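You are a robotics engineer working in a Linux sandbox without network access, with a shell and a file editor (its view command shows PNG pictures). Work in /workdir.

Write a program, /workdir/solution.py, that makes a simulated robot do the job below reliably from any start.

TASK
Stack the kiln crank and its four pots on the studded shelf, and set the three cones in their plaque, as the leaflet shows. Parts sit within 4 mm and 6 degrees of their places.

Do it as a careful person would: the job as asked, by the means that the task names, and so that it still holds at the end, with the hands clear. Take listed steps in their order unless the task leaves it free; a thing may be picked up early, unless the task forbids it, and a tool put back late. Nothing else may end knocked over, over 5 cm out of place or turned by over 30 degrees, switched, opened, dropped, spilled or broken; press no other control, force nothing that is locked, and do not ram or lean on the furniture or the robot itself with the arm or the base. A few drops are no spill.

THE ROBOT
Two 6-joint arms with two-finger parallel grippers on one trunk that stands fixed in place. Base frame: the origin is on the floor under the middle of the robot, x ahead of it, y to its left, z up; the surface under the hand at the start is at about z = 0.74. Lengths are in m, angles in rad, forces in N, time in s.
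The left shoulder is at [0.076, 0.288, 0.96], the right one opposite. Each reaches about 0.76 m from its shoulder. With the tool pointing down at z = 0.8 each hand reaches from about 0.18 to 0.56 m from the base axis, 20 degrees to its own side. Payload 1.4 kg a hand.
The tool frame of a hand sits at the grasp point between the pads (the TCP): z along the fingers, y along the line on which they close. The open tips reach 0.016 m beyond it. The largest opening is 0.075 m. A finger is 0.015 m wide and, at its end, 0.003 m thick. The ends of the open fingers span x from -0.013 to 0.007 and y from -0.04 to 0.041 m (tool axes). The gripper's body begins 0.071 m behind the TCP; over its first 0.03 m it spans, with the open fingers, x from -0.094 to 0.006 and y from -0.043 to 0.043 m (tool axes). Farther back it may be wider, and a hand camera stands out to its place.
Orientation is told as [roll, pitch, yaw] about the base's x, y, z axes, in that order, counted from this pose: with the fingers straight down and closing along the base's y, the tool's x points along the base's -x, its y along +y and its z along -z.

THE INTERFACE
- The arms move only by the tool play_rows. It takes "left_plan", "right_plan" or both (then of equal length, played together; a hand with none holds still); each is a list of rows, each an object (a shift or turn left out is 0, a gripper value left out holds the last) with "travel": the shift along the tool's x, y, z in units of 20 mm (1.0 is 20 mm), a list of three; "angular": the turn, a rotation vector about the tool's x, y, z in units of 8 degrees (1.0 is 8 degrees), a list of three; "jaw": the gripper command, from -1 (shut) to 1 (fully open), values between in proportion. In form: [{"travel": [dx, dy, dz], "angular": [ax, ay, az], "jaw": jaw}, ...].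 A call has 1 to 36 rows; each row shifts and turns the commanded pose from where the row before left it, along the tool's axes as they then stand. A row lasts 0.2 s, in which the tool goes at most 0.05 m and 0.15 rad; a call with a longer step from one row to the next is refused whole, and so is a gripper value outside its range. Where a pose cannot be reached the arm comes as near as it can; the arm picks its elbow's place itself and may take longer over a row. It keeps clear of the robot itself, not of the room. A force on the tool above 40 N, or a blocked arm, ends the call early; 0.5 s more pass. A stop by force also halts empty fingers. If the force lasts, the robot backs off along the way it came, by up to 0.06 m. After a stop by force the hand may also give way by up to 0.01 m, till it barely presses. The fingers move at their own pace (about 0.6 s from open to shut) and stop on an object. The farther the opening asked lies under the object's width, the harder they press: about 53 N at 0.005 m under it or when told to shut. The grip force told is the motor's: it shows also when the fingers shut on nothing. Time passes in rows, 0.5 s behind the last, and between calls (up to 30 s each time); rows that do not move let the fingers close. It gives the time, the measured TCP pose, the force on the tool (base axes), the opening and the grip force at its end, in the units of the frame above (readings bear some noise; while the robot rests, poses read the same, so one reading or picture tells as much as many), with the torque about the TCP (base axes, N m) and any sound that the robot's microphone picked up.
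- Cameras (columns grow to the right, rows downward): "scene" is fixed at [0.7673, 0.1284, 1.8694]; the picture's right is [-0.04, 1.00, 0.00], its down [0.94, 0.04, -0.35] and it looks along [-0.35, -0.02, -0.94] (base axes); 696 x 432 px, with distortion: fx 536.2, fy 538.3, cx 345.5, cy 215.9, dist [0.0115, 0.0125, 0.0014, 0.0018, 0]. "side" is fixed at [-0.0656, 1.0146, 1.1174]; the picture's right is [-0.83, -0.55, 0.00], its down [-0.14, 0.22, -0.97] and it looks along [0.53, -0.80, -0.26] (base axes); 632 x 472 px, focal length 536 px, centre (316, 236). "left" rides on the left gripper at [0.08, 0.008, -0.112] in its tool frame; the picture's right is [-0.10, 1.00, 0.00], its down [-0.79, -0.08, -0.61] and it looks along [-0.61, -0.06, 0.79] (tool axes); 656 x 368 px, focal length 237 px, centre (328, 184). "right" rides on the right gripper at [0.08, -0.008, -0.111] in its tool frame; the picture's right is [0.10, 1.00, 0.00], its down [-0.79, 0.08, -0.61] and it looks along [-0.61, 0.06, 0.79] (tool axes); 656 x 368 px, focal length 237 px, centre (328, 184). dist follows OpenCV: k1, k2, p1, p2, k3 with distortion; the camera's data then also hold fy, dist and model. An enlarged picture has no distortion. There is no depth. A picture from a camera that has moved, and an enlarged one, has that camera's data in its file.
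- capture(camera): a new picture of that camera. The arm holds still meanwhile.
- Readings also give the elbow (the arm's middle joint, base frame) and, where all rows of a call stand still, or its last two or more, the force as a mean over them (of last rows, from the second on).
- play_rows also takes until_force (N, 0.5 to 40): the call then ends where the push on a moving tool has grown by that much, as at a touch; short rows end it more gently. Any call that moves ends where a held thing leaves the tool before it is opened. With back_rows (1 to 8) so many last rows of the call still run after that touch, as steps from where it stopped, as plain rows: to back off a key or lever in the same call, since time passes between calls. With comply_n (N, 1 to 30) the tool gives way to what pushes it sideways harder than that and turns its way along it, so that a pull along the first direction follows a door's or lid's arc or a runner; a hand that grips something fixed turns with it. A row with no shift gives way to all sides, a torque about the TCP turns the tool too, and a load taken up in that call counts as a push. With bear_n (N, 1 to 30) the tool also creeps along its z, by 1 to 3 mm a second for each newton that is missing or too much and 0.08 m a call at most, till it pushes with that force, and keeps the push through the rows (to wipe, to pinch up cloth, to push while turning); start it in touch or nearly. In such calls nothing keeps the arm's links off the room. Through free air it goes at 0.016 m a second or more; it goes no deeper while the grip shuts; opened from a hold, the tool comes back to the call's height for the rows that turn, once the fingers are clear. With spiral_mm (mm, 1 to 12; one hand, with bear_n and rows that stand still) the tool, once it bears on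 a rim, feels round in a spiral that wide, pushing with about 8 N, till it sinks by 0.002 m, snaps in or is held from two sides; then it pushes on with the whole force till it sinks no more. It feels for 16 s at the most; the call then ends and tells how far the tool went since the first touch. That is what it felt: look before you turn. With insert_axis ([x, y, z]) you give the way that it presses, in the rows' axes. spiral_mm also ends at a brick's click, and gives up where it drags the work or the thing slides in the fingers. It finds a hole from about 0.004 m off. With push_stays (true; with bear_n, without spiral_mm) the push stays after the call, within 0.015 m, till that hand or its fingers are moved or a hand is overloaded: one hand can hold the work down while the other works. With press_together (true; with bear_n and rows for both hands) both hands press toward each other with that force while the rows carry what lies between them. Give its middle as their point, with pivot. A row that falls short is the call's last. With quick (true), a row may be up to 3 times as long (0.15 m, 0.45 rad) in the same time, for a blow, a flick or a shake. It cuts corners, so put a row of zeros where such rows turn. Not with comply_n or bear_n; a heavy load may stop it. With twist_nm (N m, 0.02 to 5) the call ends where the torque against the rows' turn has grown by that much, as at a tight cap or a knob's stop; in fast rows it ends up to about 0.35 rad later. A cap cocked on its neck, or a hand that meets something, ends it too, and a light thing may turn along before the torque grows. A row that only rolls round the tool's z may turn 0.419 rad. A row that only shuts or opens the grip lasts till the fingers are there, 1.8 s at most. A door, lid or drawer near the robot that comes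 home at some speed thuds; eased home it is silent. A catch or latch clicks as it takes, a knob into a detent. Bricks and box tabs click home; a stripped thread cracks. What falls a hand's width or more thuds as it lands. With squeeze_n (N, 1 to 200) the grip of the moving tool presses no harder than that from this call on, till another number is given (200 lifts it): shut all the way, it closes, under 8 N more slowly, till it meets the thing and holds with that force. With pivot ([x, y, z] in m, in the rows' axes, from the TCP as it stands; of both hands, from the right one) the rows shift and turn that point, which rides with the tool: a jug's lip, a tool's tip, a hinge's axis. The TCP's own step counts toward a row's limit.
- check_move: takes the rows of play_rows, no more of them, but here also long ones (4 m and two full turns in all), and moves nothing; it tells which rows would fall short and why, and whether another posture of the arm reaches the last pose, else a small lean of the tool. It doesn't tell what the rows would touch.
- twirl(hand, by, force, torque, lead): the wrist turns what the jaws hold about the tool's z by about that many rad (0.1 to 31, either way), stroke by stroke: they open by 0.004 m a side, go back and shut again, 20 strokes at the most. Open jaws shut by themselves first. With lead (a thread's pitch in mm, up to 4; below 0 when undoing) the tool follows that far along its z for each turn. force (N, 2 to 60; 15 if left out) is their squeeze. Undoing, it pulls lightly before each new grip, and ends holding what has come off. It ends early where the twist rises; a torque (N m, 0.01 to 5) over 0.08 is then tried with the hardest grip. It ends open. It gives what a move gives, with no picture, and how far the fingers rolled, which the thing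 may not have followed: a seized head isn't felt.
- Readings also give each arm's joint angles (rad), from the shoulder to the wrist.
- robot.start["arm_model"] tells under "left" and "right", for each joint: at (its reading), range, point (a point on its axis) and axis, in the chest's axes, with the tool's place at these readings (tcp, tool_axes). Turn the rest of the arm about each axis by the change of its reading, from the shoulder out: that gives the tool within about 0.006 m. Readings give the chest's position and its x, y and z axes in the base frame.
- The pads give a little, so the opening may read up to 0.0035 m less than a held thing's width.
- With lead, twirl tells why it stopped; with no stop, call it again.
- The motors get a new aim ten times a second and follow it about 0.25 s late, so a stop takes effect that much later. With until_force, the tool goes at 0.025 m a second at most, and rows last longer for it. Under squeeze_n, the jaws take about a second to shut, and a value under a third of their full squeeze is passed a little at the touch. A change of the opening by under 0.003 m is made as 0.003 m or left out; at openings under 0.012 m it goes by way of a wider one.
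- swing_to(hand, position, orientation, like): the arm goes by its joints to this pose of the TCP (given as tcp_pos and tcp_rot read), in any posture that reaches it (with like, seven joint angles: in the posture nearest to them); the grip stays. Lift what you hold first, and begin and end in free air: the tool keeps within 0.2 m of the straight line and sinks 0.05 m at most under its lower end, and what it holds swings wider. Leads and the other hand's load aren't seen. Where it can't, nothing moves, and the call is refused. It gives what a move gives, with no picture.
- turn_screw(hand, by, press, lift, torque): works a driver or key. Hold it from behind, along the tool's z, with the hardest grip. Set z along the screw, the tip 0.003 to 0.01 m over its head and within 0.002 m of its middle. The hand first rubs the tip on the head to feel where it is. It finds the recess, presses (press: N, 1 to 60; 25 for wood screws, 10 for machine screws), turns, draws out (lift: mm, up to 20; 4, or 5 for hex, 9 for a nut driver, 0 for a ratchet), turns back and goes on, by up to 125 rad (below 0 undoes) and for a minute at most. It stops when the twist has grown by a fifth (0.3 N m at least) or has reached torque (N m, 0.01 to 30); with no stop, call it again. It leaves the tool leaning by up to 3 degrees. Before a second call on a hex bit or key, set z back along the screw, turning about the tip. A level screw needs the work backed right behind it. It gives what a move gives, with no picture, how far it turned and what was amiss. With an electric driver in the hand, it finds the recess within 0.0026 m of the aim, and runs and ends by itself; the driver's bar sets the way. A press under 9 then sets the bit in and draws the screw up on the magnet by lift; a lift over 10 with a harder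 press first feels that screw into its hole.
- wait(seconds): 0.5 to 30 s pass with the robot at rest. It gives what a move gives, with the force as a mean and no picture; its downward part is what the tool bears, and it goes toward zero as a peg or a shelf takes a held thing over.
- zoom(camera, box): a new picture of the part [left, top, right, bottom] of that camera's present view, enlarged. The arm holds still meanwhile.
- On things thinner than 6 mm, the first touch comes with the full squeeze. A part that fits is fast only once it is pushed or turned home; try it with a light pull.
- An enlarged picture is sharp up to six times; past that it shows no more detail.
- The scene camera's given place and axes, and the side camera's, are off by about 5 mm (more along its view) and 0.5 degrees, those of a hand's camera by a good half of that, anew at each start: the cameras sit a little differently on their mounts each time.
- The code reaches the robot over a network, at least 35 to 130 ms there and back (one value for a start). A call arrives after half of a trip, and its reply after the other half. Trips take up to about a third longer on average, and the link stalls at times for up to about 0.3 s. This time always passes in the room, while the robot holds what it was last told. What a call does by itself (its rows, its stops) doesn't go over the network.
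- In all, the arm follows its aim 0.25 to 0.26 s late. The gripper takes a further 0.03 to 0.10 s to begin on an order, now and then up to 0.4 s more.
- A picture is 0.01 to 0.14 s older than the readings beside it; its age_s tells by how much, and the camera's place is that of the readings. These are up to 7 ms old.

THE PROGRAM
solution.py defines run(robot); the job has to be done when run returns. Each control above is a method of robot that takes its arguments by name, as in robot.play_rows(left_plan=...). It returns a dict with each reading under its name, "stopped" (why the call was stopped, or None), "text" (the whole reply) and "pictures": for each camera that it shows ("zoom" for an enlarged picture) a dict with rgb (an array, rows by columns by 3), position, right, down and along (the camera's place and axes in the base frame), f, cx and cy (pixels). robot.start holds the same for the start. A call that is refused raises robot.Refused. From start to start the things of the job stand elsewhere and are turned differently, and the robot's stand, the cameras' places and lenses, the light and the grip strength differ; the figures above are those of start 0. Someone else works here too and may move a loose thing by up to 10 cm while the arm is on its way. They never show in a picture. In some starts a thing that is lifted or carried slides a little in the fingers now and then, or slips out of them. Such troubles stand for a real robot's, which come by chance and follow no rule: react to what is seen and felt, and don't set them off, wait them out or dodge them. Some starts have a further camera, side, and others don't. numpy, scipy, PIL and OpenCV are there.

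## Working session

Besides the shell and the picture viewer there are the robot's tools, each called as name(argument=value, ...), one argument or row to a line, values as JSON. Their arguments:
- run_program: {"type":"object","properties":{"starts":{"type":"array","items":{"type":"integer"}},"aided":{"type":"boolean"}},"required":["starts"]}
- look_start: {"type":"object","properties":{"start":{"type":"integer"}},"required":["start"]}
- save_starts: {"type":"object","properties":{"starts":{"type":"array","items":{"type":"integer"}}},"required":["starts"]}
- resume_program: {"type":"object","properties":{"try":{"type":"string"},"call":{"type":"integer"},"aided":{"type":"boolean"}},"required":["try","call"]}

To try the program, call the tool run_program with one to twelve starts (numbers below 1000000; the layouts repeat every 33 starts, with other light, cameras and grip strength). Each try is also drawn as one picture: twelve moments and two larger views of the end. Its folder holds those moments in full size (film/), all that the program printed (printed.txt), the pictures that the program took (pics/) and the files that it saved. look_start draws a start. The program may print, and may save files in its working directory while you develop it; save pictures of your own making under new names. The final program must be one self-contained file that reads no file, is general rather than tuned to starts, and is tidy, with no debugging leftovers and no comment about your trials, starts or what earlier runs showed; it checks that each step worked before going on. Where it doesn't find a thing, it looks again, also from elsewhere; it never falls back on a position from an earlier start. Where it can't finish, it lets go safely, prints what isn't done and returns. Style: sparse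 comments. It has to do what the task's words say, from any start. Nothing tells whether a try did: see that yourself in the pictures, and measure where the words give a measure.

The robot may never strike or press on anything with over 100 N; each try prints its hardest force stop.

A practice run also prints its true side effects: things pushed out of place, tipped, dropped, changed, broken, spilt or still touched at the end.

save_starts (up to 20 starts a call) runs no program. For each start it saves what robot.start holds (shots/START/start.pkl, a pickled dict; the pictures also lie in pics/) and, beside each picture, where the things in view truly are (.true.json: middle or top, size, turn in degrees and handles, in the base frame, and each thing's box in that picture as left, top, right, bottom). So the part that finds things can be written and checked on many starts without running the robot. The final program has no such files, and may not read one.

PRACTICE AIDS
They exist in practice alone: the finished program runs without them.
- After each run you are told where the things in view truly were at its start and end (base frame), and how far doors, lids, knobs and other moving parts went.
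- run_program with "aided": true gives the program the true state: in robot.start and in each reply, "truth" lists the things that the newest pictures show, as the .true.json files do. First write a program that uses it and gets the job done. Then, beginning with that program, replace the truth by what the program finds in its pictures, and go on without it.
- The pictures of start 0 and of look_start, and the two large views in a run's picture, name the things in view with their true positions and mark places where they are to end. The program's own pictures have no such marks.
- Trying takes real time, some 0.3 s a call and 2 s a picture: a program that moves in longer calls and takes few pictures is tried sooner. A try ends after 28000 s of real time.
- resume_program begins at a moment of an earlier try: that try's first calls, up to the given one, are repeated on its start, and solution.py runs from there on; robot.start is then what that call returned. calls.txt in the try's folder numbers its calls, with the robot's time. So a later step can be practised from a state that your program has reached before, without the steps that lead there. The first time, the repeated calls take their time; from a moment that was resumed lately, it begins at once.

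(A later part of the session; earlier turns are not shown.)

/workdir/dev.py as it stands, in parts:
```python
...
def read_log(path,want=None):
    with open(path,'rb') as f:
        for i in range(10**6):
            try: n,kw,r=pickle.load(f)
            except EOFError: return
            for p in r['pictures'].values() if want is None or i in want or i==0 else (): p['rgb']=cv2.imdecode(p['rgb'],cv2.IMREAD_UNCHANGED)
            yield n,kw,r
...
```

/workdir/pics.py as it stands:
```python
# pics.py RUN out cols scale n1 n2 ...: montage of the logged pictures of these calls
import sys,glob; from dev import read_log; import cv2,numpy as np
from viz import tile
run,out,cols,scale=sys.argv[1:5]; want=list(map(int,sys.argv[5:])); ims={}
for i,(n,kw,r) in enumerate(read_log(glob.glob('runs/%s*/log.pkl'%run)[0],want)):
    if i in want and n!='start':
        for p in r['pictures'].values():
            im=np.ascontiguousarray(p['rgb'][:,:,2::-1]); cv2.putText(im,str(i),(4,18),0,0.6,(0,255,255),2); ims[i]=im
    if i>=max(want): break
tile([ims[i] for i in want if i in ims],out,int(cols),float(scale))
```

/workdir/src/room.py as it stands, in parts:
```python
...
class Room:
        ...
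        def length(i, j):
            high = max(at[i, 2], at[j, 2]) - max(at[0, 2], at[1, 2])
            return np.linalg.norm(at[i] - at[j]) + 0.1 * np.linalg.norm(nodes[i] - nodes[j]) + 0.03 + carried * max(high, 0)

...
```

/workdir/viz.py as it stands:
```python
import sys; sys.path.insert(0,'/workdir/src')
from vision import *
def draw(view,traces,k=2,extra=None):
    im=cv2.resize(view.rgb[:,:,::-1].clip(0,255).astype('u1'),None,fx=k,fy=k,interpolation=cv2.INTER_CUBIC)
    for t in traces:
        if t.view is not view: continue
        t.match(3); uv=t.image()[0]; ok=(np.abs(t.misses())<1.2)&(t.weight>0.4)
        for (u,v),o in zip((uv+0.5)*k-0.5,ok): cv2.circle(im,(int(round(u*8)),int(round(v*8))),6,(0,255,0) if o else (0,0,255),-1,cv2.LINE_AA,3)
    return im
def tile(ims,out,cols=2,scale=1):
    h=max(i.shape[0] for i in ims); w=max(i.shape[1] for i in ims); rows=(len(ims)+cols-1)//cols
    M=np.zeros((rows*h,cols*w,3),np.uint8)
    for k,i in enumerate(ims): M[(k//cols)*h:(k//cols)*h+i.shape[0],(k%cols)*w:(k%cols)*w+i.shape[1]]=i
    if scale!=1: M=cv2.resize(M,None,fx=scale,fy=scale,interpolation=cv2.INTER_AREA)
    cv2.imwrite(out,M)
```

View /workdir/runs/014_start0/film.png

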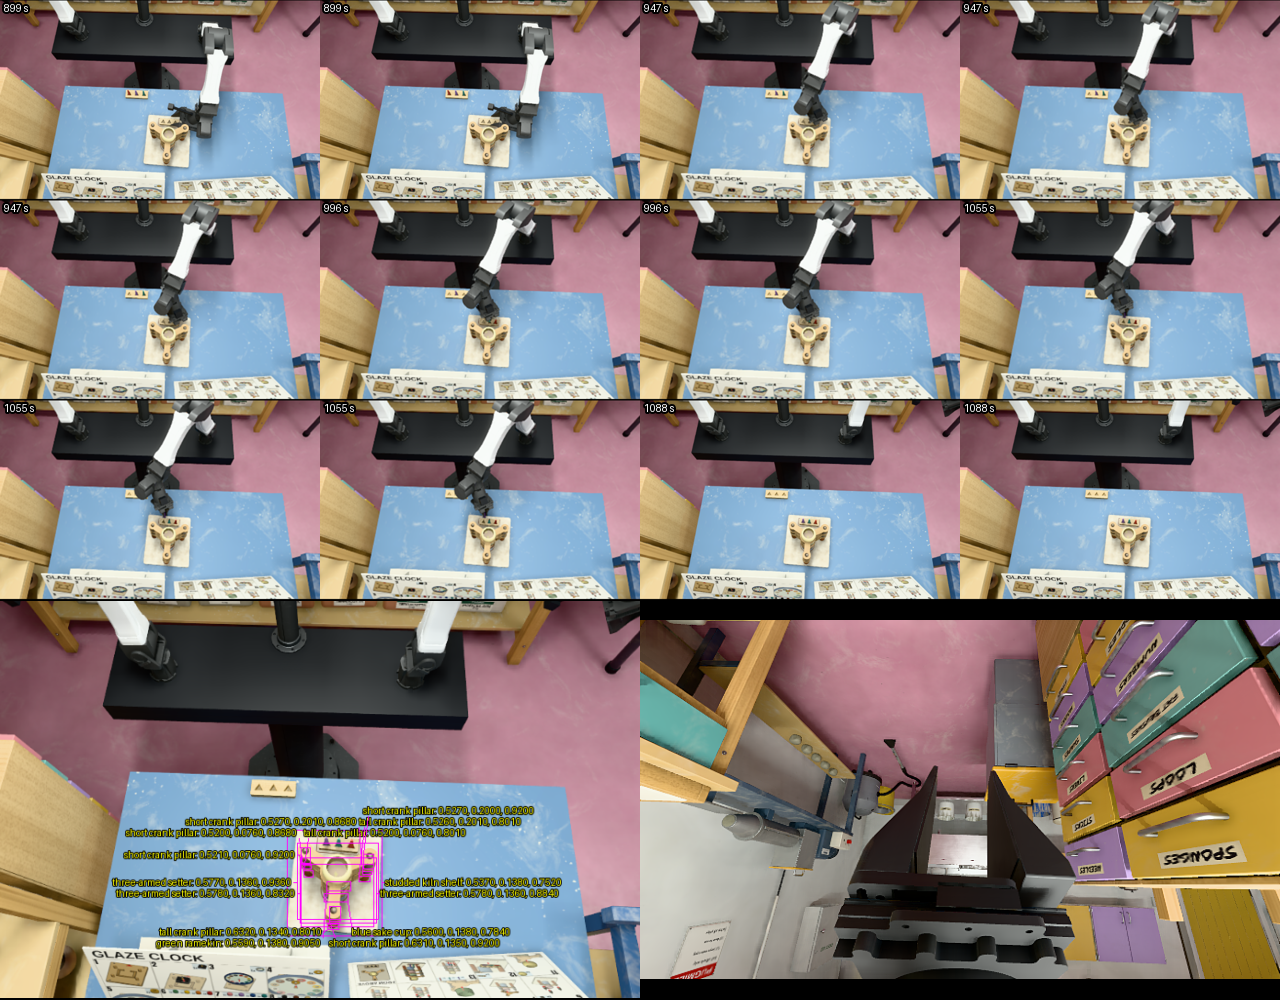

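run_program(
  starts=[1,2,3,4,5,6],
  aided=true,
)

```text
start 1: the program ran to its end; ended at 1931 s after 1040 calls; force stops 0; side effects: none; picture: runs/015_start1/film.png
truly, at the start (base frame, m): studded kiln shelf middle [0.487, 0.089, 0.752], turned -93.0 degrees; blue sake cup middle [0.521, -0.374, 0.768], turned 110.0 degrees; tall crank pillar middle [0.497, -0.159, 0.785], turned 83.0 degrees; tall crank pillar middle [0.474, -0.288, 0.785], turned -91.0 degrees; tall crank pillar middle [0.478, -0.228, 0.785], turned -150.0 degrees; three-armed setter middle [0.338, 0.304, 0.746], turned -85.0 degrees; pink ramekin middle [0.543, -0.26, 0.755], turned -175.0 degrees; short crank pillar middle [0.344, -0.226, 0.77], turned 113.0 degrees; short crank pillar middle [0.399, -0.263, 0.77], turned 82.0 degrees; short crank pillar middle [0.586, -0.111, 0.77], turned 30.0 degrees; three-armed setter middle [0.516, 0.31, 0.746], turned 97.0 degrees; green ramekin middle [0.319, -0.339, 0.755], turned 156.0 degrees; short crank pillar middle [0.486, -0.091, 0.77], turned 111.0 degrees; short crank pillar middle [0.565, -0.178, 0.77], turned 172.0 degrees; short crank pillar middle [0.335, 0.014, 0.77], turned 156.0 degrees; three-armed setter middle [0.329, 0.485, 0.746], turned -86.0 degrees
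truly, at the end (base frame, m): studded kiln shelf middle [0.487, 0.089, 0.752], turned -93.0 degrees; blue sake cup middle [0.511, 0.086, 0.784], turned 167.0 degrees; tall crank pillar middle [0.581, 0.084, 0.801], turned 111.0 degrees; tall crank pillar middle [0.476, 0.151, 0.801], turned -49.0 degrees; tall crank pillar middle [0.471, 0.028, 0.801], turned -122.0 degrees; three-armed setter middle [0.529, 0.087, 0.936], turned -93.0 degrees; pink ramekin middle [0.51, 0.089, 0.853], turned -147.0 degrees; short crank pillar middle [0.472, 0.028, 0.92], turned 141.0 degrees; short crank pillar middle [0.472, 0.027, 0.868], turned 124.0 degrees; short crank pillar middle [0.583, 0.084, 0.92], turned 42.0 degrees; three-armed setter middle [0.502, 0.104, 0.832], turned 27.0 degrees; green ramekin middle [0.511, 0.09, 0.905], turned 154.0 degrees; short crank pillar middle [0.582, 0.084, 0.868], turned 154.0 degrees; short crank pillar middle [0.477, 0.152, 0.92], turned -160.0 degrees; short crank pillar middle [0.477, 0.152, 0.868], turned 169.0 degrees; three-armed setter middle [0.501, 0.072, 0.884], turned 147.0 degrees
Setback: the left arm was stopped: stopped in row 4 (left hand): the held thing left the tool; the commanded pose is now the measured one
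Setback: the teal does not go home
Setback: the purple does not go home
Setback: the purple does not go home
Setback: the purple does not go home
Done.

start 2: the program ran to its end; ended at 1223 s after 644 calls; force stops 0; side effects: none; picture: runs/015_start2/film.png
truly, at the start (base frame, m): studded kiln shelf middle [0.583, 0.051, 0.752], turned -86.0 degrees; blue sake cup middle [0.667, -0.402, 0.768], turned -82.0 degrees; tall crank pillar middle [0.581, -0.098, 0.785], turned -5.0 degrees; tall crank pillar middle [0.644, -0.131, 0.785], turned -166.0 degrees; tall crank pillar middle [0.538, -0.227, 0.785], turned -93.0 degrees; three-armed setter middle [0.44, 0.272, 0.746], turned -103.0 degrees; pink ramekin middle [0.546, -0.422, 0.755], turned 100.0 degrees; short crank pillar middle [0.657, -0.214, 0.77], turned 107.0 degrees; short crank pillar middle [0.416, -0.095, 0.77], turned 164.0 degrees; short crank pillar middle [0.694, -0.148, 0.77], turned 75.0 degrees; three-armed setter middle [0.634, 0.284, 0.746], turned -90.0 degrees; green ramekin middle [0.465, -0.323, 0.755], turned 67.0 degrees; short crank pillar middle [0.427, 0.014, 0.77], turned 36.0 degrees; short crank pillar middle [0.397, -0.361, 0.77], turned -27.0 degrees; short crank pillar middle [0.669, -0.306, 0.77], turned 144.0 degrees; three-armed setter middle [0.516, 0.484, 0.746], turned -109.0 degrees
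truly, at the end (base frame, m): studded kiln shelf middle [0.583, 0.051, 0.752], turned -86.0 degrees; blue sake cup middle [0.607, 0.054, 0.784], turned -33.0 degrees; tall crank pillar middle [0.677, 0.057, 0.801], turned 29.0 degrees; tall crank pillar middle [0.564, 0.112, 0.801], turned -131.0 degrees; tall crank pillar middle [0.574, -0.012, 0.801], turned -73.0 degrees; three-armed setter middle [0.599, 0.036, 0.936], turned 154.0 degrees; pink ramekin middle [0.605, 0.054, 0.853], turned 136.0 degrees; short crank pillar middle [0.565, 0.112, 0.868], turned 140.0 degrees; short crank pillar middle [0.575, -0.012, 0.868], turned 169.0 degrees; short crank pillar middle [0.566, 0.112, 0.92], turned 94.0 degrees; three-armed setter middle [0.625, 0.053, 0.884], turned -86.0 degrees; green ramekin middle [0.607, 0.054, 0.905], turned 162.0 degrees; short crank pillar middle [0.678, 0.057, 0.868], turned 56.0 degrees; short crank pillar middle [0.679, 0.058, 0.92], turned 68.0 degrees; short crank pillar middle [0.575, -0.012, 0.92], turned 179.0 degrees; three-armed setter middle [0.597, 0.037, 0.832], turned 154.0 degrees
Setback: the plaque has slid in the fingers
Setback: the plaque has slid in the fingers
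Setback: the plaque has slid in the fingers
Setback: there is no place for the plaque
Setback: there is no place for the plaque
Setback: there is no place for the plaque
Setback: there is no place for the plaque
Setback: there is no place for the plaque
Setback: there is no place for the plaque
Setback: there is no place for the plaque
Setback: there is no place for the plaque
Not done: the plaque part is not in its place, nor what follows it in the leaflet.

start 3: the program ran to its end; ended at 1794 s after 999 calls; force stops 0; side effects: none; picture: runs/015_start3/film.png
truly, at the start (base frame, m): studded kiln shelf middle [0.52, 0.109, 0.752], turned -93.0 degrees; blue sake cup middle [0.603, -0.308, 0.768], turned -88.0 degrees; tall crank pillar middle [0.309, -0.042, 0.785], turned -89.0 degrees; tall crank pillar middle [0.467, -0.244, 0.785], turned -1.0 degrees; tall crank pillar middle [0.545, -0.152, 0.785], turned -111.0 degrees; three-armed setter middle [0.39, 0.328, 0.746], turned -91.0 degrees; pink ramekin middle [0.549, -0.082, 0.755], turned -177.0 degrees; short crank pillar middle [0.409, -0.188, 0.77], turned 142.0 degrees; short crank pillar middle [0.324, -0.198, 0.77], turned -55.0 degrees; short crank pillar middle [0.606, -0.381, 0.77], turned -161.0 degrees; three-armed setter middle [0.594, 0.324, 0.746], turned -87.0 degrees; green ramekin middle [0.384, -0.32, 0.755], turned 115.0 degrees; short crank pillar middle [0.368, 0.066, 0.77], turned 57.0 degrees; short crank pillar middle [0.631, -0.086, 0.77], turned -22.0 degrees; short crank pillar middle [0.523, -0.213, 0.77], turned -104.0 degrees; three-armed setter middle [0.471, 0.527, 0.746], turned -26.0 degrees
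truly, at the end (base frame, m): studded kiln shelf middle [0.52, 0.109, 0.752], turned -93.0 degrees; blue sake cup middle [0.543, 0.106, 0.784], turned -61.0 degrees; tall crank pillar middle [0.613, 0.104, 0.801], turned -48.0 degrees; tall crank pillar middle [0.502, 0.048, 0.801], turned 25.0 degrees; tall crank pillar middle [0.511, 0.171, 0.801], turned -85.0 degrees; three-armed setter middle [0.56, 0.107, 0.936], turned -94.0 degrees; pink ramekin middle [0.542, 0.107, 0.853], turned -166.0 degrees; short crank pillar middle [0.503, 0.048, 0.868], turned 168.0 degrees; short crank pillar middle [0.614, 0.104, 0.868], turned -13.0 degrees; short crank pillar middle [0.503, 0.049, 0.92], turned -120.0 degrees; three-armed setter middle [0.561, 0.107, 0.884], turned -94.0 degrees; green ramekin middle [0.544, 0.107, 0.905], turned 171.0 degrees; short crank pillar middle [0.511, 0.172, 0.868], turned 68.0 degrees; short crank pillar middle [0.512, 0.172, 0.92], turned 4.0 degrees; short crank pillar middle [0.615, 0.103, 0.92], turned -47.0 degrees; three-armed setter middle [0.56, 0.106, 0.832], turned -94.0 degrees
Setback: the yellow is not where it was
Setback: the purple does not go home
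Setback: the purple does not go home
Setback: the purple does not go home
Done.

start 4: the program ran to its end; ended at 2482 s after 465 calls; force stops 0; side effects: crank blue is still touched; picture: runs/015_start4/film.png
truly, at the start (base frame, m): studded kiln shelf middle [0.525, 0.2, 0.752], turned -90.0 degrees; blue sake cup middle [0.585, -0.146, 0.768], turned -75.0 degrees; tall crank pillar middle [0.455, 0.067, 0.785], turned 52.0 degrees; tall crank pillar middle [0.378, -0.127, 0.785], turned -50.0 degrees; tall crank pillar middle [0.497, -0.189, 0.785], turned 106.0 degrees; three-armed setter middle [0.402, 0.447, 0.746], turned 92.0 degrees; pink ramekin middle [0.449, -0.109, 0.755], turned 118.0 degrees; short crank pillar middle [0.524, -0.016, 0.77], turned -127.0 degrees; short crank pillar middle [0.365, 0.001, 0.77], turned 43.0 degrees; short crank pillar middle [0.602, 0.034, 0.77], turned -114.0 degrees; three-armed setter middle [0.568, 0.431, 0.746], turned -91.0 degrees; green ramekin middle [0.342, -0.2, 0.755], turned 168.0 degrees; short crank pillar middle [0.313, 0.331, 0.77], turned -162.0 degrees; short crank pillar middle [0.437, -0.262, 0.77], turned 145.0 degrees; short crank pillar middle [0.435, 0.018, 0.77], turned 168.0 degrees; three-armed setter middle [0.51, 0.679, 0.746], turned -25.0 degrees
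truly, at the end (base frame, m): studded kiln shelf middle [0.525, 0.2, 0.752], turned -90.0 degrees; blue sake cup middle [0.055, 0.498, 0.962], turned 42.0 degrees; tall crank pillar middle [0.49, 0.047, 0.752], turned 59.0 degrees; tall crank pillar middle [0.378, -0.127, 0.785], turned -50.0 degrees; tall crank pillar middle [0.497, -0.189, 0.785], turned 106.0 degrees; three-armed setter middle [0.402, 0.447, 0.746], turned 92.0 degrees; pink ramekin middle [0.449, -0.109, 0.755], turned 118.0 degrees; short crank pillar middle [0.524, -0.016, 0.77], turned -127.0 degrees; short crank pillar middle [0.365, 0.001, 0.77], turned 43.0 degrees; short crank pillar middle [0.602, 0.034, 0.77], turned -114.0 degrees; three-armed setter middle [0.568, 0.431, 0.746], turned -91.0 degrees; green ramekin middle [0.342, -0.2, 0.755], turned 168.0 degrees; short crank pillar middle [0.313, 0.331, 0.77], turned -162.0 degrees; short crank pillar middle [0.437, -0.262, 0.77], turned 145.0 degrees; short crank pillar middle [0.435, 0.018, 0.77], turned 168.0 degrees; three-armed setter middle [0.51, 0.679, 0.746], turned -25.0 degrees
Setback: the tall is not where it was
Setback: no blue was found
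Setback: no blue was found
Setback: no blue was found
Setback: no blue was found
Setback: no blue was found
Setback: no blue was found
Setback: no blue was found
Setback: no blue was found
Setback: no blue was found
Setback: no blue was found
Not done: the blue part is not in its place, nor what follows it in the leaflet.

start 5: the program ran to its end; ended at 2809 s after 519 calls; force stops 0; side effects: crank blue is still touched; picture: runs/015_start5/film.png
truly, at the start (base frame, m): studded kiln shelf middle [0.432, 0.207, 0.752], turned -85.0 degrees; blue sake cup middle [0.507, 0.041, 0.768], turned 93.0 degrees; tall crank pillar middle [0.326, 0.052, 0.785], turned -63.0 degrees; tall crank pillar middle [0.382, -0.16, 0.785], turned 26.0 degrees; tall crank pillar middle [0.456, -0.031, 0.785], turned -83.0 degrees; three-armed setter middle [0.298, 0.412, 0.746], turned -90.0 degrees; pink ramekin middle [0.273, -0.154, 0.755], turned 175.0 degrees; short crank pillar middle [0.214, 0.116, 0.77], turned 169.0 degrees; short crank pillar middle [0.398, -0.003, 0.77], turned 147.0 degrees; short crank pillar middle [0.275, 0.111, 0.77], turned 165.0 degrees; three-armed setter middle [0.464, 0.412, 0.746], turned -89.0 degrees; green ramekin middle [0.406, -0.245, 0.755], turned -138.0 degrees; short crank pillar middle [0.276, -0.262, 0.77], turned 56.0 degrees; short crank pillar middle [0.241, 0.168, 0.77], turned -111.0 degrees; short crank pillar middle [0.334, -0.038, 0.77], turned -152.0 degrees; three-armed setter middle [0.333, 0.612, 0.746], turned -133.0 degrees
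truly, at the end (base frame, m): studded kiln shelf middle [0.432, 0.207, 0.752], turned -85.0 degrees; blue sake cup middle [0.039, 0.729, 0.852], turned -160.0 degrees; tall crank pillar middle [0.268, 0.091, 0.752], turned 99.0 degrees; tall crank pillar middle [0.382, -0.16, 0.785], turned 26.0 degrees; tall crank pillar middle [0.456, -0.031, 0.785], turned -83.0 degrees; three-armed setter middle [0.298, 0.412, 0.746], turned -90.0 degrees; pink ramekin middle [0.273, -0.154, 0.755], turned 175.0 degrees; short crank pillar middle [0.214, 0.116, 0.77], turned 169.0 degrees; short crank pillar middle [0.4, 0.028, 0.753], turned 176.0 degrees; short crank pillar middle [0.244, 0.129, 0.752], turned 57.0 degrees; three-armed setter middle [0.464, 0.412, 0.746], turned -89.0 degrees; green ramekin middle [0.406, -0.245, 0.755], turned -138.0 degrees; short crank pillar middle [0.276, -0.262, 0.77], turned 56.0 degrees; short crank pillar middle [0.241, 0.168, 0.77], turned -112.0 degrees; short crank pillar middle [0.316, -0.066, 0.753], turned 147.0 degrees; three-armed setter middle [0.333, 0.612, 0.746], turned -133.0 degrees
Setback: the tall is not where it was
Setback: no blue was found
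Setback: no blue was found
Setback: no blue was found
Setback: no blue was found
Setback: no blue was found
Setback: no blue was found
Setback: no blue was found
Setback: no blue was found
Setback: no blue was found
Setback: no blue was found
Not done: the blue part is not in its place, nor what follows it in the leaflet.

start 6: the program ran to its end; ended at 1475 s after 843 calls; force stops 0; side effects: none; picture: runs/015_start6/film.png
truly, at the start (base frame, m): studded kiln shelf middle [0.578, 0.09, 0.752], turned 3.0 degrees; blue sake cup middle [0.667, -0.352, 0.768], turned -110.0 degrees; tall crank pillar middle [0.665, -0.206, 0.785], turned 74.0 degrees; tall crank pillar middle [0.614, -0.153, 0.785], turned -44.0 degrees; tall crank pillar middle [0.535, -0.231, 0.785], turned -127.0 degrees; three-armed setter middle [0.461, 0.314, 0.746], turned -88.0 degrees; pink ramekin middle [0.406, -0.298, 0.755], turned -83.0 degrees; short crank pillar middle [0.371, -0.222, 0.77], turned -51.0 degrees; short crank pillar middle [0.532, -0.16, 0.77], turned 45.0 degrees; short crank pillar middle [0.487, -0.387, 0.77], turned 149.0 degrees; three-armed setter middle [0.655, 0.305, 0.746], turned -86.0 degrees; green ramekin middle [0.581, -0.378, 0.755], turned -82.0 degrees; short crank pillar middle [0.438, 0.011, 0.77], turned -4.0 degrees; short crank pillar middle [0.52, -0.109, 0.77], turned -169.0 degrees; short crank pillar middle [0.614, -0.069, 0.77], turned 131.0 degrees; three-armed setter middle [0.632, 0.494, 0.746], turned -98.0 degrees
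truly, at the end (base frame, m): studded kiln shelf middle [0.578, 0.09, 0.752], turned 3.0 degrees; blue sake cup middle [0.578, 0.113, 0.784], turned -47.0 degrees; tall crank pillar middle [0.642, 0.079, 0.801], turned 92.0 degrees; tall crank pillar middle [0.517, 0.073, 0.801], turned -26.0 degrees; tall crank pillar middle [0.575, 0.184, 0.801], turned -79.0 degrees; three-armed setter middle [0.594, 0.103, 0.832], turned -117.0 degrees; pink ramekin middle [0.579, 0.11, 0.853], turned -65.0 degrees; short crank pillar middle [0.643, 0.079, 0.868], turned -15.0 degrees; short crank pillar middle [0.643, 0.079, 0.92], turned 78.0 degrees; short crank pillar middle [0.518, 0.073, 0.92], turned -163.0 degrees; three-armed setter middle [0.596, 0.104, 0.884], turned -117.0 degrees; green ramekin middle [0.58, 0.114, 0.905], turned -64.0 degrees; short crank pillar middle [0.575, 0.184, 0.868], turned 29.0 degrees; short crank pillar middle [0.518, 0.072, 0.868], turned -151.0 degrees; short crank pillar middle [0.576, 0.184, 0.92], turned 150.0 degrees; three-armed setter middle [0.595, 0.104, 0.936], turned -117.0 degrees
Setback: the left arm has no free way
Setback: the left arm has no free way
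Setback: the left arm has no free way
Setback: the left arm has no free way
Setback: the left arm has no free way
Setback: the left arm has no free way
Setback: the left arm has no free way
Setback: the left arm has no free way
Setback: the left arm has no free way
Setback: the plaque has shifted
Setback: the plaque has shifted
Not done: the plaque part is not in its place, nor what follows it in the leaflet.
```

```bash
cd /workdir; awk 'NR%8==1' tmp/mon.txt; grep -h took runs/015*/out.txt; grep -vE "shift miss|settle" runs/015_start4/out.txt | cut -c1-190 | head -60
```

```text
19:40:07 407 1 0.26 0.16 0.18 3/130 4577
19:48:08 953 19 3.44 2.97 1.63 7/158 4693
19:56:09 1017 19 3.26 3.48 2.46 2/156 4752
20:04:10 1009 19 2.86 3.25 2.80 8/157 4812
20:12:12 1000 19 3.42 3.62 3.16 2/157 4871
20:20:12 710 13 1.96 2.54 2.85 2/146 4949
20:28:13 747 10 1.95 2.34 2.63 3/143 5008
20:36:14 602 7 0.85 1.17 1.94 1/138 5087
20:44:14 617 7 0.82 0.94 1.50 2/136 5145
20:52:15 359 1 0.33 0.47 1.04 1/127 5330
[1040] took 3050s
[644] took 1885s
[999] took 2807s
[465] took 3877s
[519] took 4085s
[843] took 2173s
[11] survey 61s [ 276. -344.] {} vs truth 16/16 shift [-2.1 -3.9] turn -0.1 rms 0.7 max 1.6
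[12] mount True [-2.1 -0.7  1.9  2.5 -1.5  2. ]
[15]   look l [  3.9   7.    5.   50.2  17.8 -94.5] 0.92/1495   7s
[17]   look l [-3.6 -0.1 -1.3 -0.3 -0.  -0.3] 0.90/1379   4s
[19]   look l [ 0.9  1.2 -1.5 -3.7 -0.2 -1.1] 0.89/1091   3s
[20] mount True [ 4.6 -0.9 -2.2 -1.5 -2.2 -1.2]
[24]   look r [  0.4 -10.6   5.6 -16.3  28.4  49.6] 0.85/745   7s
[26]   look r [-0.2  1.2 -3.  -8.7  2.2  0.1] 0.90/1372   4s
[28]   look r [ 0.3 -0.  -0.3  0.6  0.2  2.6] 0.89/1156   4s
[28] begun 159s {} vs truth 16/16 shift [-2.  -3.9] turn -0.1 rms 1.1 max 2.3
[28] PICK blue left [ 583. -150.  740.] -> [545.2 196.4 756. ] tilt 59 pt [ 0.  0. 38.] cost 0.2+0.4
[34]   look l [ 0.4 -0.5 -1.3 -0.8  0.3  0.3] 0.67/932  blue [ 0.9 -0.2  0.   0.   0.   0. ] 0.60/707  4s
[38]   look l [ 0.4 -0.1  0.2 -0.3 -0.5  0.3] 0.73/634  blue [0.  0.7 0.  0.  0.  0. ] 0.69/430  3s
[45]   grip 51.5 27.5
[48]   look l [-0.6 -0.  -0.9  1.5  0.5 -0.7] 0.85/597  blue [-0.9  0.6  1.   3.3  6.5 -0.2] 0.81/358  3s
[51]   look l [ 0.  -0.1 -1.9  0.1  1.8 -0.1] 0.86/2067  blue [-0.6  0.7  0.9  7.   2.9 -0.2] 0.87/269  7s
[54]   look l [-0.2  0.5 -0.6 -0.4  0.3  0.2] 0.78/1850  blue [-0.3  0.2  0.9 -7.  -3.1 -0.2] 0.84/335  5s
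[59]   release at [546.7 196.3 755.5] force [0.8 1.  1.3]
[63]   look l [ 0.2  0.4  0.3 -0.   0.1  1.3] 0.74/2222  blue [1.3 0.7 0.  0.  0.  0. ] 0.57/777  6s
[63] PLACED blue [1.8 0.3 0. ] vs shelf [-0.5  1.8 16. ] yaw 0.0 t=245
[63] PICK tall left [453.2  63.3 740. ] -> [617.3 196.5 756. ] tilt 35 pt [ 0.  0. 56.] cost 0.0+0.0
[67]   look l [ 0.2  1.2 -0.9  0.1 -0.7  1.8] 0.57/2428  tall [0. 0. 0. 0. 0. 0.] 0.07/493 SUSPECT [('tall', '0.07/493'), ('blue', '0.07/255'), ('short', '0.10/170')] 9s
[67] TROUBLE the tall is not where it was
[70]   look l [-0.4  0.1  0.1  0.2  1.1  0.5] 0.62/987  SUSPECT [('tall', '0.13/83'), ('blue', '0.06/152'), ('short', '0.02/63'), ('short', '0.20/56')] 3s
[70] LOST tall [453.2  63.3 740. ]
[70] LOST blue [547.1 196.8 756. ]
[70] LOST short [522.6 -20.5 740. ]
[70] FOUND tall [ 515.4 -239.3  752.4] lean 90
[70] FOUND short [ 436.9 -274.9  752.4] lean 90
[82]   look r [-0.   0.5 -0.1 -1.6  0.3 -1.2] 0.85/1064  SUSPECT [('tall', '0.04/53'), ('short', '0.28/35')] 2s
[82] LOST tall [ 515.5 -239.2  752.4]
[82] LOST short [ 435.2 -275.   752.4]
[82] FOUND tall [449.4  66.8 752.4] lean 90
[84]   look r [-0.3 -0.2  0.4 -1.3 -0.3  0.7] 0.91/1418   3s
[88]   look l [-0.4 -0.2 -0.4  1.9 -0.4  0.1] 0.80/1120  SUSPECT [('tall', '0.26/81'), ('short', '0.08/82')] 7s
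[90]   look l [-0.1 -0.2  0.2  0.9 -1.2  0.8] 0.86/1484  SUSPECT [('short', '0.16/63')] 5s
[92]   look l [-1.8 -0.1 -0.6  1.3  2.  -1.2] 0.83/1080   2s
[92] FOUND short [523.3 -20.6 740. ] lean 0
[96]   look r [-0.4 -0.   0.3  1.3  1.2  0.3] 0.93/261   1s
[100]   look l [ 1.  -0.1  0.6 -0.1 -3.3  1.1] 0.83/927   2s
[102]   look l [-0.3 -1.5 -0.  -1.   0.3  0.2] 0.70/887   1s
[106]   look r [ 0.3 -0.1  0.4  0.5 -0.4 -0.7] 0.90/429   1s
[110]   look l [ 0.8  0.5 -0.3 -0.7 -4.4  1.5] 0.81/1371  SUSPECT [('short', '0.02/66')] 4s
[110] TROUBLE no blue was found
[113]   look l [ 0.8  0.1 -0.   0.9 -1.7 -1.3] 0.78/1304  SUSPECT [('plaque', '0.32/126'), ('short', '0.02/51')] 4s
[113] LOST short [309.7 327.7 740. ]
[113] FOUND short [584.2  49.2 756. ] lean 0
[124]   look l [ 0.1 -0.2  0.1  0.6 -0.8  0.9] 0.76/1264  SUSPECT [('short', '0.09/66')] 4s
[124] LOST short [584.6  50.5 756. ]
[124] FOUND short [309.8 327.8 740. ] lean 0
[128]   look r [-0.4 -0.1  0.   0.5 -0.5 -0.4] 0.88/677   1s
[133]   look l [-0.3 -0.2  0.   1.6 -0.2 -0.7] 0.82/1584  SUSPECT [('short', '0.14/74')] 5s
[135]   look l [-0.2 -0.2  0.2  0.6  0.2  0.1] 0.87/1486  SUSPECT [('short', '0.16/61')] 5s
[135] LOST short [363.1  -3.2 740. ]
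[137]   look l [ 0.4  0.1  0.2 -0.4 -0.5 -0.6] 0.78/1105   1s
[137] FOUND short [671.9 323.8 768.4] lean 90
[139]   look l [-0.1 -0.   0.1  0.3  0.6  0.3] 0.79/986  SUSPECT [('short', '0.32/85')] 2s
[141]   look l [ 0.5 -0.6  0.2 -0.3 -1.1 -0.1] 0.62/737  SUSPECT [('setter', '0.30/203'), ('short', '0.24/62')] 2s
[141] LOST short [671.9 323.8 768.4]
[141] FOUND short [695.6 454.3 752.4] lean 90
```

```bash
cd /workdir && cat > calls.py <<'E'
import sys,glob,numpy as np; from dev import read_log
run,a,b=sys.argv[1],int(sys.argv[2]),int(sys.argv[3])
for i,(n,kw,r) in enumerate(read_log(glob.glob('runs/%s*/log.pkl'%run)[0],())):
    if i>b: break
    if i>=a and n=='play_rows':
        h='left' if 'left_plan' in kw else 'right'; P=kw[h+'_plan']
        print(i,h,len(P),P[0].get('jaw',''),{k:v for k,v in kw.items() if 'plan' not in k},'t',r['time'],r[h+'_tcp_pos'],'w',r[h+'_width'],r[h+'_finger_force'],r[h+'_force'],r['stopped'] or '')
    elif i>=a: print(i,n,kw)
E
python calls.py 015_start4 44 66; python pics.py 015_start4 tmp/a.png 3 0.8 47 48 53 62 63 66; grep -vE "shift miss|settle" runs/015_start5/out.txt | cut -c1-190 | sed -n 10,22p
```

```text
44 left 2  {} t 142.2 [0.5776, -0.1464, 0.7928] w 0.0749 0.1 [1.5, -1.1, -1.3] 
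45 left 1 -1.0 {'squeeze_n': 30} t 144.2 [0.5774, -0.1463, 0.7924] w 0.0515 27.5 [1.1, -2.6, -0.7] 
46 left 5  {} t 145.8 [0.5742, -0.1432, 0.825] w 0.0515 27.8 [3.4, -1.0, -2.3] 
47 capture {'camera': 'left'}
48 zoom {'camera': 'left', 'box': [207, 91, 448, 227]}
49 left 30  {} t 153.9 [0.5428, 0.208, 0.8355] w 0.0515 27.5 [-1.2, 0.3, 0.4] 
50 capture {'camera': 'left'}
51 zoom {'camera': 'left', 'box': [133, 16, 507, 226]}
52 left 3  {} t 157.4 [0.5407, 0.208, 0.8109] w 0.0515 28.1 [-0.8, -0.4, -0.5] 
53 capture {'camera': 'left'}
54 zoom {'camera': 'left', 'box': [191, 74, 462, 226]}
55 left 2  {} t 160.7 [0.5415, 0.2073, 0.8059] w 0.0515 28.2 [-0.4, 0.0, -0.3] 
56 left 2  {} t 161.7 [0.5411, 0.2079, 0.8069] w 0.0515 27.3 [3.4, -0.1, -2.8] 
57 left 2  {} t 162.8 [0.5405, 0.2056, 0.8066] w 0.0515 28.1 [-0.4, 0.0, -1.0] 
58 left 2  {} t 164.0 [0.5432, 0.2063, 0.8056] w 0.0515 28.0 [-0.7, -0.6, -1.2] 
59 left 2  {} t 165.0 [0.5417, 0.207, 0.8027] w 0.0515 27.6 [0.8, 1.0, 1.3] 
60 left 1 0.6666666666666667 {'squeeze_n': 200} t 166.0 [0.541, 0.2067, 0.8024] w 0.0624 0.1 [-0.9, 0.5, -0.8] 
61 left 4  {} t 167.4 [0.5408, 0.2076, 0.8343] w 0.0624 0.1 [0.1, -0.3, -1.1] 
62 capture {'camera': 'left'}
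63 zoom {'camera': 'left', 'box': [195, 21, 453, 166]}
64 left 1 0.18933333333333335 {'squeeze_n': 200} t 171.2 [0.5406, 0.208, 0.8346] w 0.0502 55.3 [0.0, 0.6, 0.4] 
65 left 22  {} t 176.3 [0.4551, 0.06, 0.848] w 0.0502 55.5 [-1.4, 1.4, 1.4] 
66 capture {'camera': 'left'}
[26] begun 145s {} vs truth 16/16 shift [-5.  6.] turn -0.1 rms 0.8 max 1.3
[26] PICK blue left [502.1  47.3 740. ] -> [449.6 215.8 756. ] tilt 28 pt [ 0.  0. 38.] cost 0.0+0.0
[32]   look l [ 0.3 -0.2 -0.3 -1.   0.8 -0.4] 0.84/1351  blue [0.7 0.2 0.  0.  0.  0. ] 0.76/697  4s
[36]   look l [ 0.5  0.3 -0.6 -0.1 -0.  -0.7] 0.73/1324  blue [ 0.3 -0.4  0.   0.   0.   0. ] 0.57/734  4s
[38]   grip 52.4 29.8
[41]   look l [-0.2  0.1  0.4 -0.1 -0.7 -0.1] 0.78/1332  blue [-1.1  1.1  1.5  3.3 -7.6  0. ] 0.63/653  4s
[44]   look l [-1.4  0.1  0.7  0.5  0.6  3.5] 0.81/1495  blue [-1.1  0.5  1.2  3.7 -4.4  0.2] 0.66/551  4s
[47]   look l [-0.1  0.3  0.1 -0.2  0.4 -0.8] 0.76/1564  blue [-1.2  0.5  1.3  4.2 -5.5  0.1] 0.61/629  4s
[52]   release at [450.2 216.2 757.1] force [0.2 0.4 6. ]
[56]   look l [ 0.2  0.4 -0.2 -0.5 -1.1  0.8] 0.76/1634  blue [1.9 0.1 0.  0.  0.  0. ] 0.62/764  3s
[56] PLACED blue [2.2 0.6 0. ] vs shelf [-0.3  1.9 16. ] yaw -0.0 t=214
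[56] PICK tall left [321.2  58.3 740. ] -> [521.6 222.2 756. ] tilt 35 pt [ 0.  0. 56.] cost 0.0+0.0
[60]   look l [ 0.2  0.6 -0.8  1.9 -0.8 -2. ] 0.51/2162  tall [0. 0. 0. 0. 0. 0.] 0.07/481 SUSPECT [('short', '0.09/180'), ('blue', '0.11/86'), ('teal', '0.16/189'), ('tall', '0.07/481')] 12
```

View /workdir/tmp/a.png

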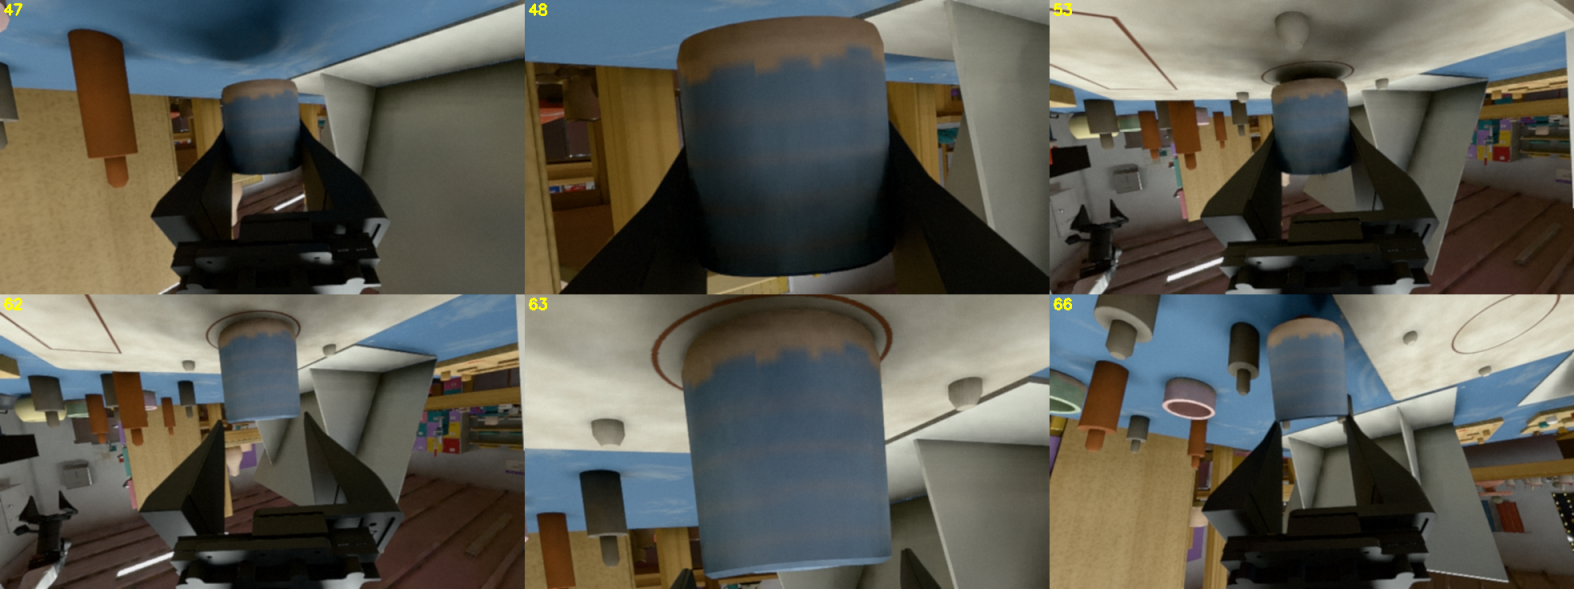

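```bash
cd /workdir && cat > sm.sh <<'E'
#!/bin/bash
# sm.sh RUN [from to]: summary of a run's log
awk -v a=${2:-0} -v b=${3:-99999} '{n=substr($1,2,length($1)-2)+0; if(n>=a&&n<=b) print}' /workdir/runs/$1/out.txt | grep -E "${4:-PICK|PLACED|TROUBLE|LOST|FOUND|LEAP|REPLY|FAILED|SUSPECT|took|begun|survey|Error}" | sed 's/droop \[[^]]*\]//; s/  */ /g; s/\[ /[/g' | cut -c1-170
E
chmod +x sm.sh; ./sm.sh 015_start1 0 9999 "PLACED|TROUBLE|LOST|FOUND|LEAP|REPLY|FAILED|SUSPECT|begun|survey"
```

```text
[11] survey 42s [230. -442.] {} vs truth 16/16 shift [1.4 -1.2] turn -0.4 rms 0.4 max 0.7
[28] begun 135s {} vs truth 16/16 shift [1.5 -1.3] turn -0.4 rms 0.8 max 1.4
[61] PLACED blue [2.3 2.2 0. ] vs shelf [-2.3 2.6 16. ] yaw -0.0 t=204
[89] PLACED blue [1.5 -1.3 0. ] vs shelf [1.5 1.5 16. ] yaw -0.0 t=264
[116] PLACED tall [0.2 -0.9 0. ] vs shelf [0.8 72.6 16. ] yaw -0.0 t=318
[154] PLACED tall [-0.2 -0.5 0. ] vs shelf [-62.7 -36.3 16. ] yaw -0.0 t=413
[181] PLACED tall [0.8 0.9 0. ] vs shelf [61.5 -35.2 16. ] yaw -0.0 t=487
[210] PLACED setter [0.2 -0.2 0. ] vs shelf [0.4 0.2 86. ] yaw -0.0 t=565
[239] PLACED pink [0.9 1.2 0. ] vs shelf [-2.2 1.3 98. ] yaw -0.0 t=630
[249] LEAP rack [0.1 0.1 0. ] [-0. -0. -180.] 0.74->0.81/239
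[254] LEAP rack [-0.1 -0.1 0. ] [-0. -0. -180.] 0.79->0.85/246
[272] PLACED short [1.5 -0.2 0. ] vs shelf [0.8 73.2 98. ] yaw -0.0 t=712
[303] PLACED short [0.5 0.1 0. ] vs shelf [-61.8 -35.6 98. ] yaw -0.0 t=782
[336] PLACED short [0.5 0.6 0. ] vs shelf [61.1 -34.6 98. ] yaw 0.0 t=860
[368] PLACED setter [0.4 -1.4 0. ] vs shelf [1.6 1.5 138. ] yaw 0.2 t=941
[398] PLACED green [0.7 1.8 0. ] vs shelf [-1.6 1.4 150. ] yaw -0.0 t=1016
[430] PLACED short [0.3 -0.2 0. ] vs shelf [-0.2 73.2 150. ] yaw 0.0 t=1084
[460] PLACED short [0.7 1.1 0. ] vs shelf [-65. -35.5 150. ] yaw -0.0 t=1160
[487] PLACED short [0.4 1.4 0. ] vs shelf [60.7 -34.3 150. ] yaw 0.0 t=1251
[514] PLACED setter [0.4 0.7 0. ] vs shelf [-2.1 2.1 190. ] yaw -0.2 t=1327
[543] PLACED yellow [0.5 0.4 0. ] vs shelf [-1.1 1.5 202. ] yaw 0.0 t=1417
[545] REPLY stopped in row 4 (left hand): the held thing left the tool; the commanded pose is now the measured one ['stopped in row 4 (left hand):the held thing left the 
[545] TROUBLE the left arm was stopped: stopped in row 4 (left hand): the held thing left the tool; the commanded pose is now the measured one
[581] PLACED plaque [0.7 -1. 0. ] vs shelf [1.7 -101.4 16. ] yaw 0.0 t=1528
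[597] look r [-0.1 0.3 -0. -0.1 -0.3 -0.5] 0.89/2229 red [-0.1 0.3 0. 7.1 1.3 6. ] 0.96/173 SUSPECT [('yellow', '0.26/34')] 12s
[598] look r [0. 0.1 0.1 0.3 0.1 0. ] 0.88/1685 red [0. 0.3 0.1 6.5 -0.2 2.4] 0.99/41 SUSPECT [('yellow', '0.30/33')] 10s
[598] LOST yellow [511. 88. 942.]
[598] FOUND yellow [517.4 83.1 942. ] lean 0
[630] PLACED red [-68.8 -323.5 -21.1] vs shelf [295.9 -155.3 0. ] yaw -29.6 t=1770
[660] PLACED yellow [2.2 0.8 0. ] vs shelf [-3.1 3. 202. ] yaw -0.0 t=1836
[677] LEAP red [1.3 -3.6 0.3] [-4.9 -1.7 0.3] 0.80->0.94/196
[691] LEAP red [1. -1. 0.] [0. 0. -5.8] 0.87->0.93/56
[692] PLACED red [-0. -0.2 0. ] vs shelf [-26.6 -99.8 21.1] yaw -6.7 t=1922
[753] TROUBLE the teal does not go home
[771] PLACED teal [1.2 0. 0. ] vs shelf [0.8 -99. 21.1] yaw -0.5 t=2131
[799] LEAP purple [1.1 1. 0. ] [0. 0. 6.] 0.92->0.99/57
[800] PLACED purple [-0.2 1.9 0. ] vs shelf [27.2 -98.9 21.1] yaw 7.2 t=2234
[860] TROUBLE the purple does not go home
[912] TROUBLE the purple does not go home
[956] TROUBLE the purple does not go home
[972] LEAP rack [-3.9 2.2 0. ] [0. 0. -0.8] 0.40->0.99/73
[992] PLACED purple [-66.7 -3.8 -21.1] vs shelf [35.2 -163.4 0. ] yaw -1.0 t=2895
[998] LEAP teal [0.8 0.7 0. ] [0. 0. 0.2] 0.14->0.93/84
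[1031] PLACED purple [-0.7 -0.4 0. ] vs shelf [21.8 -96.9 21.1] yaw -0.2 t=3033
```

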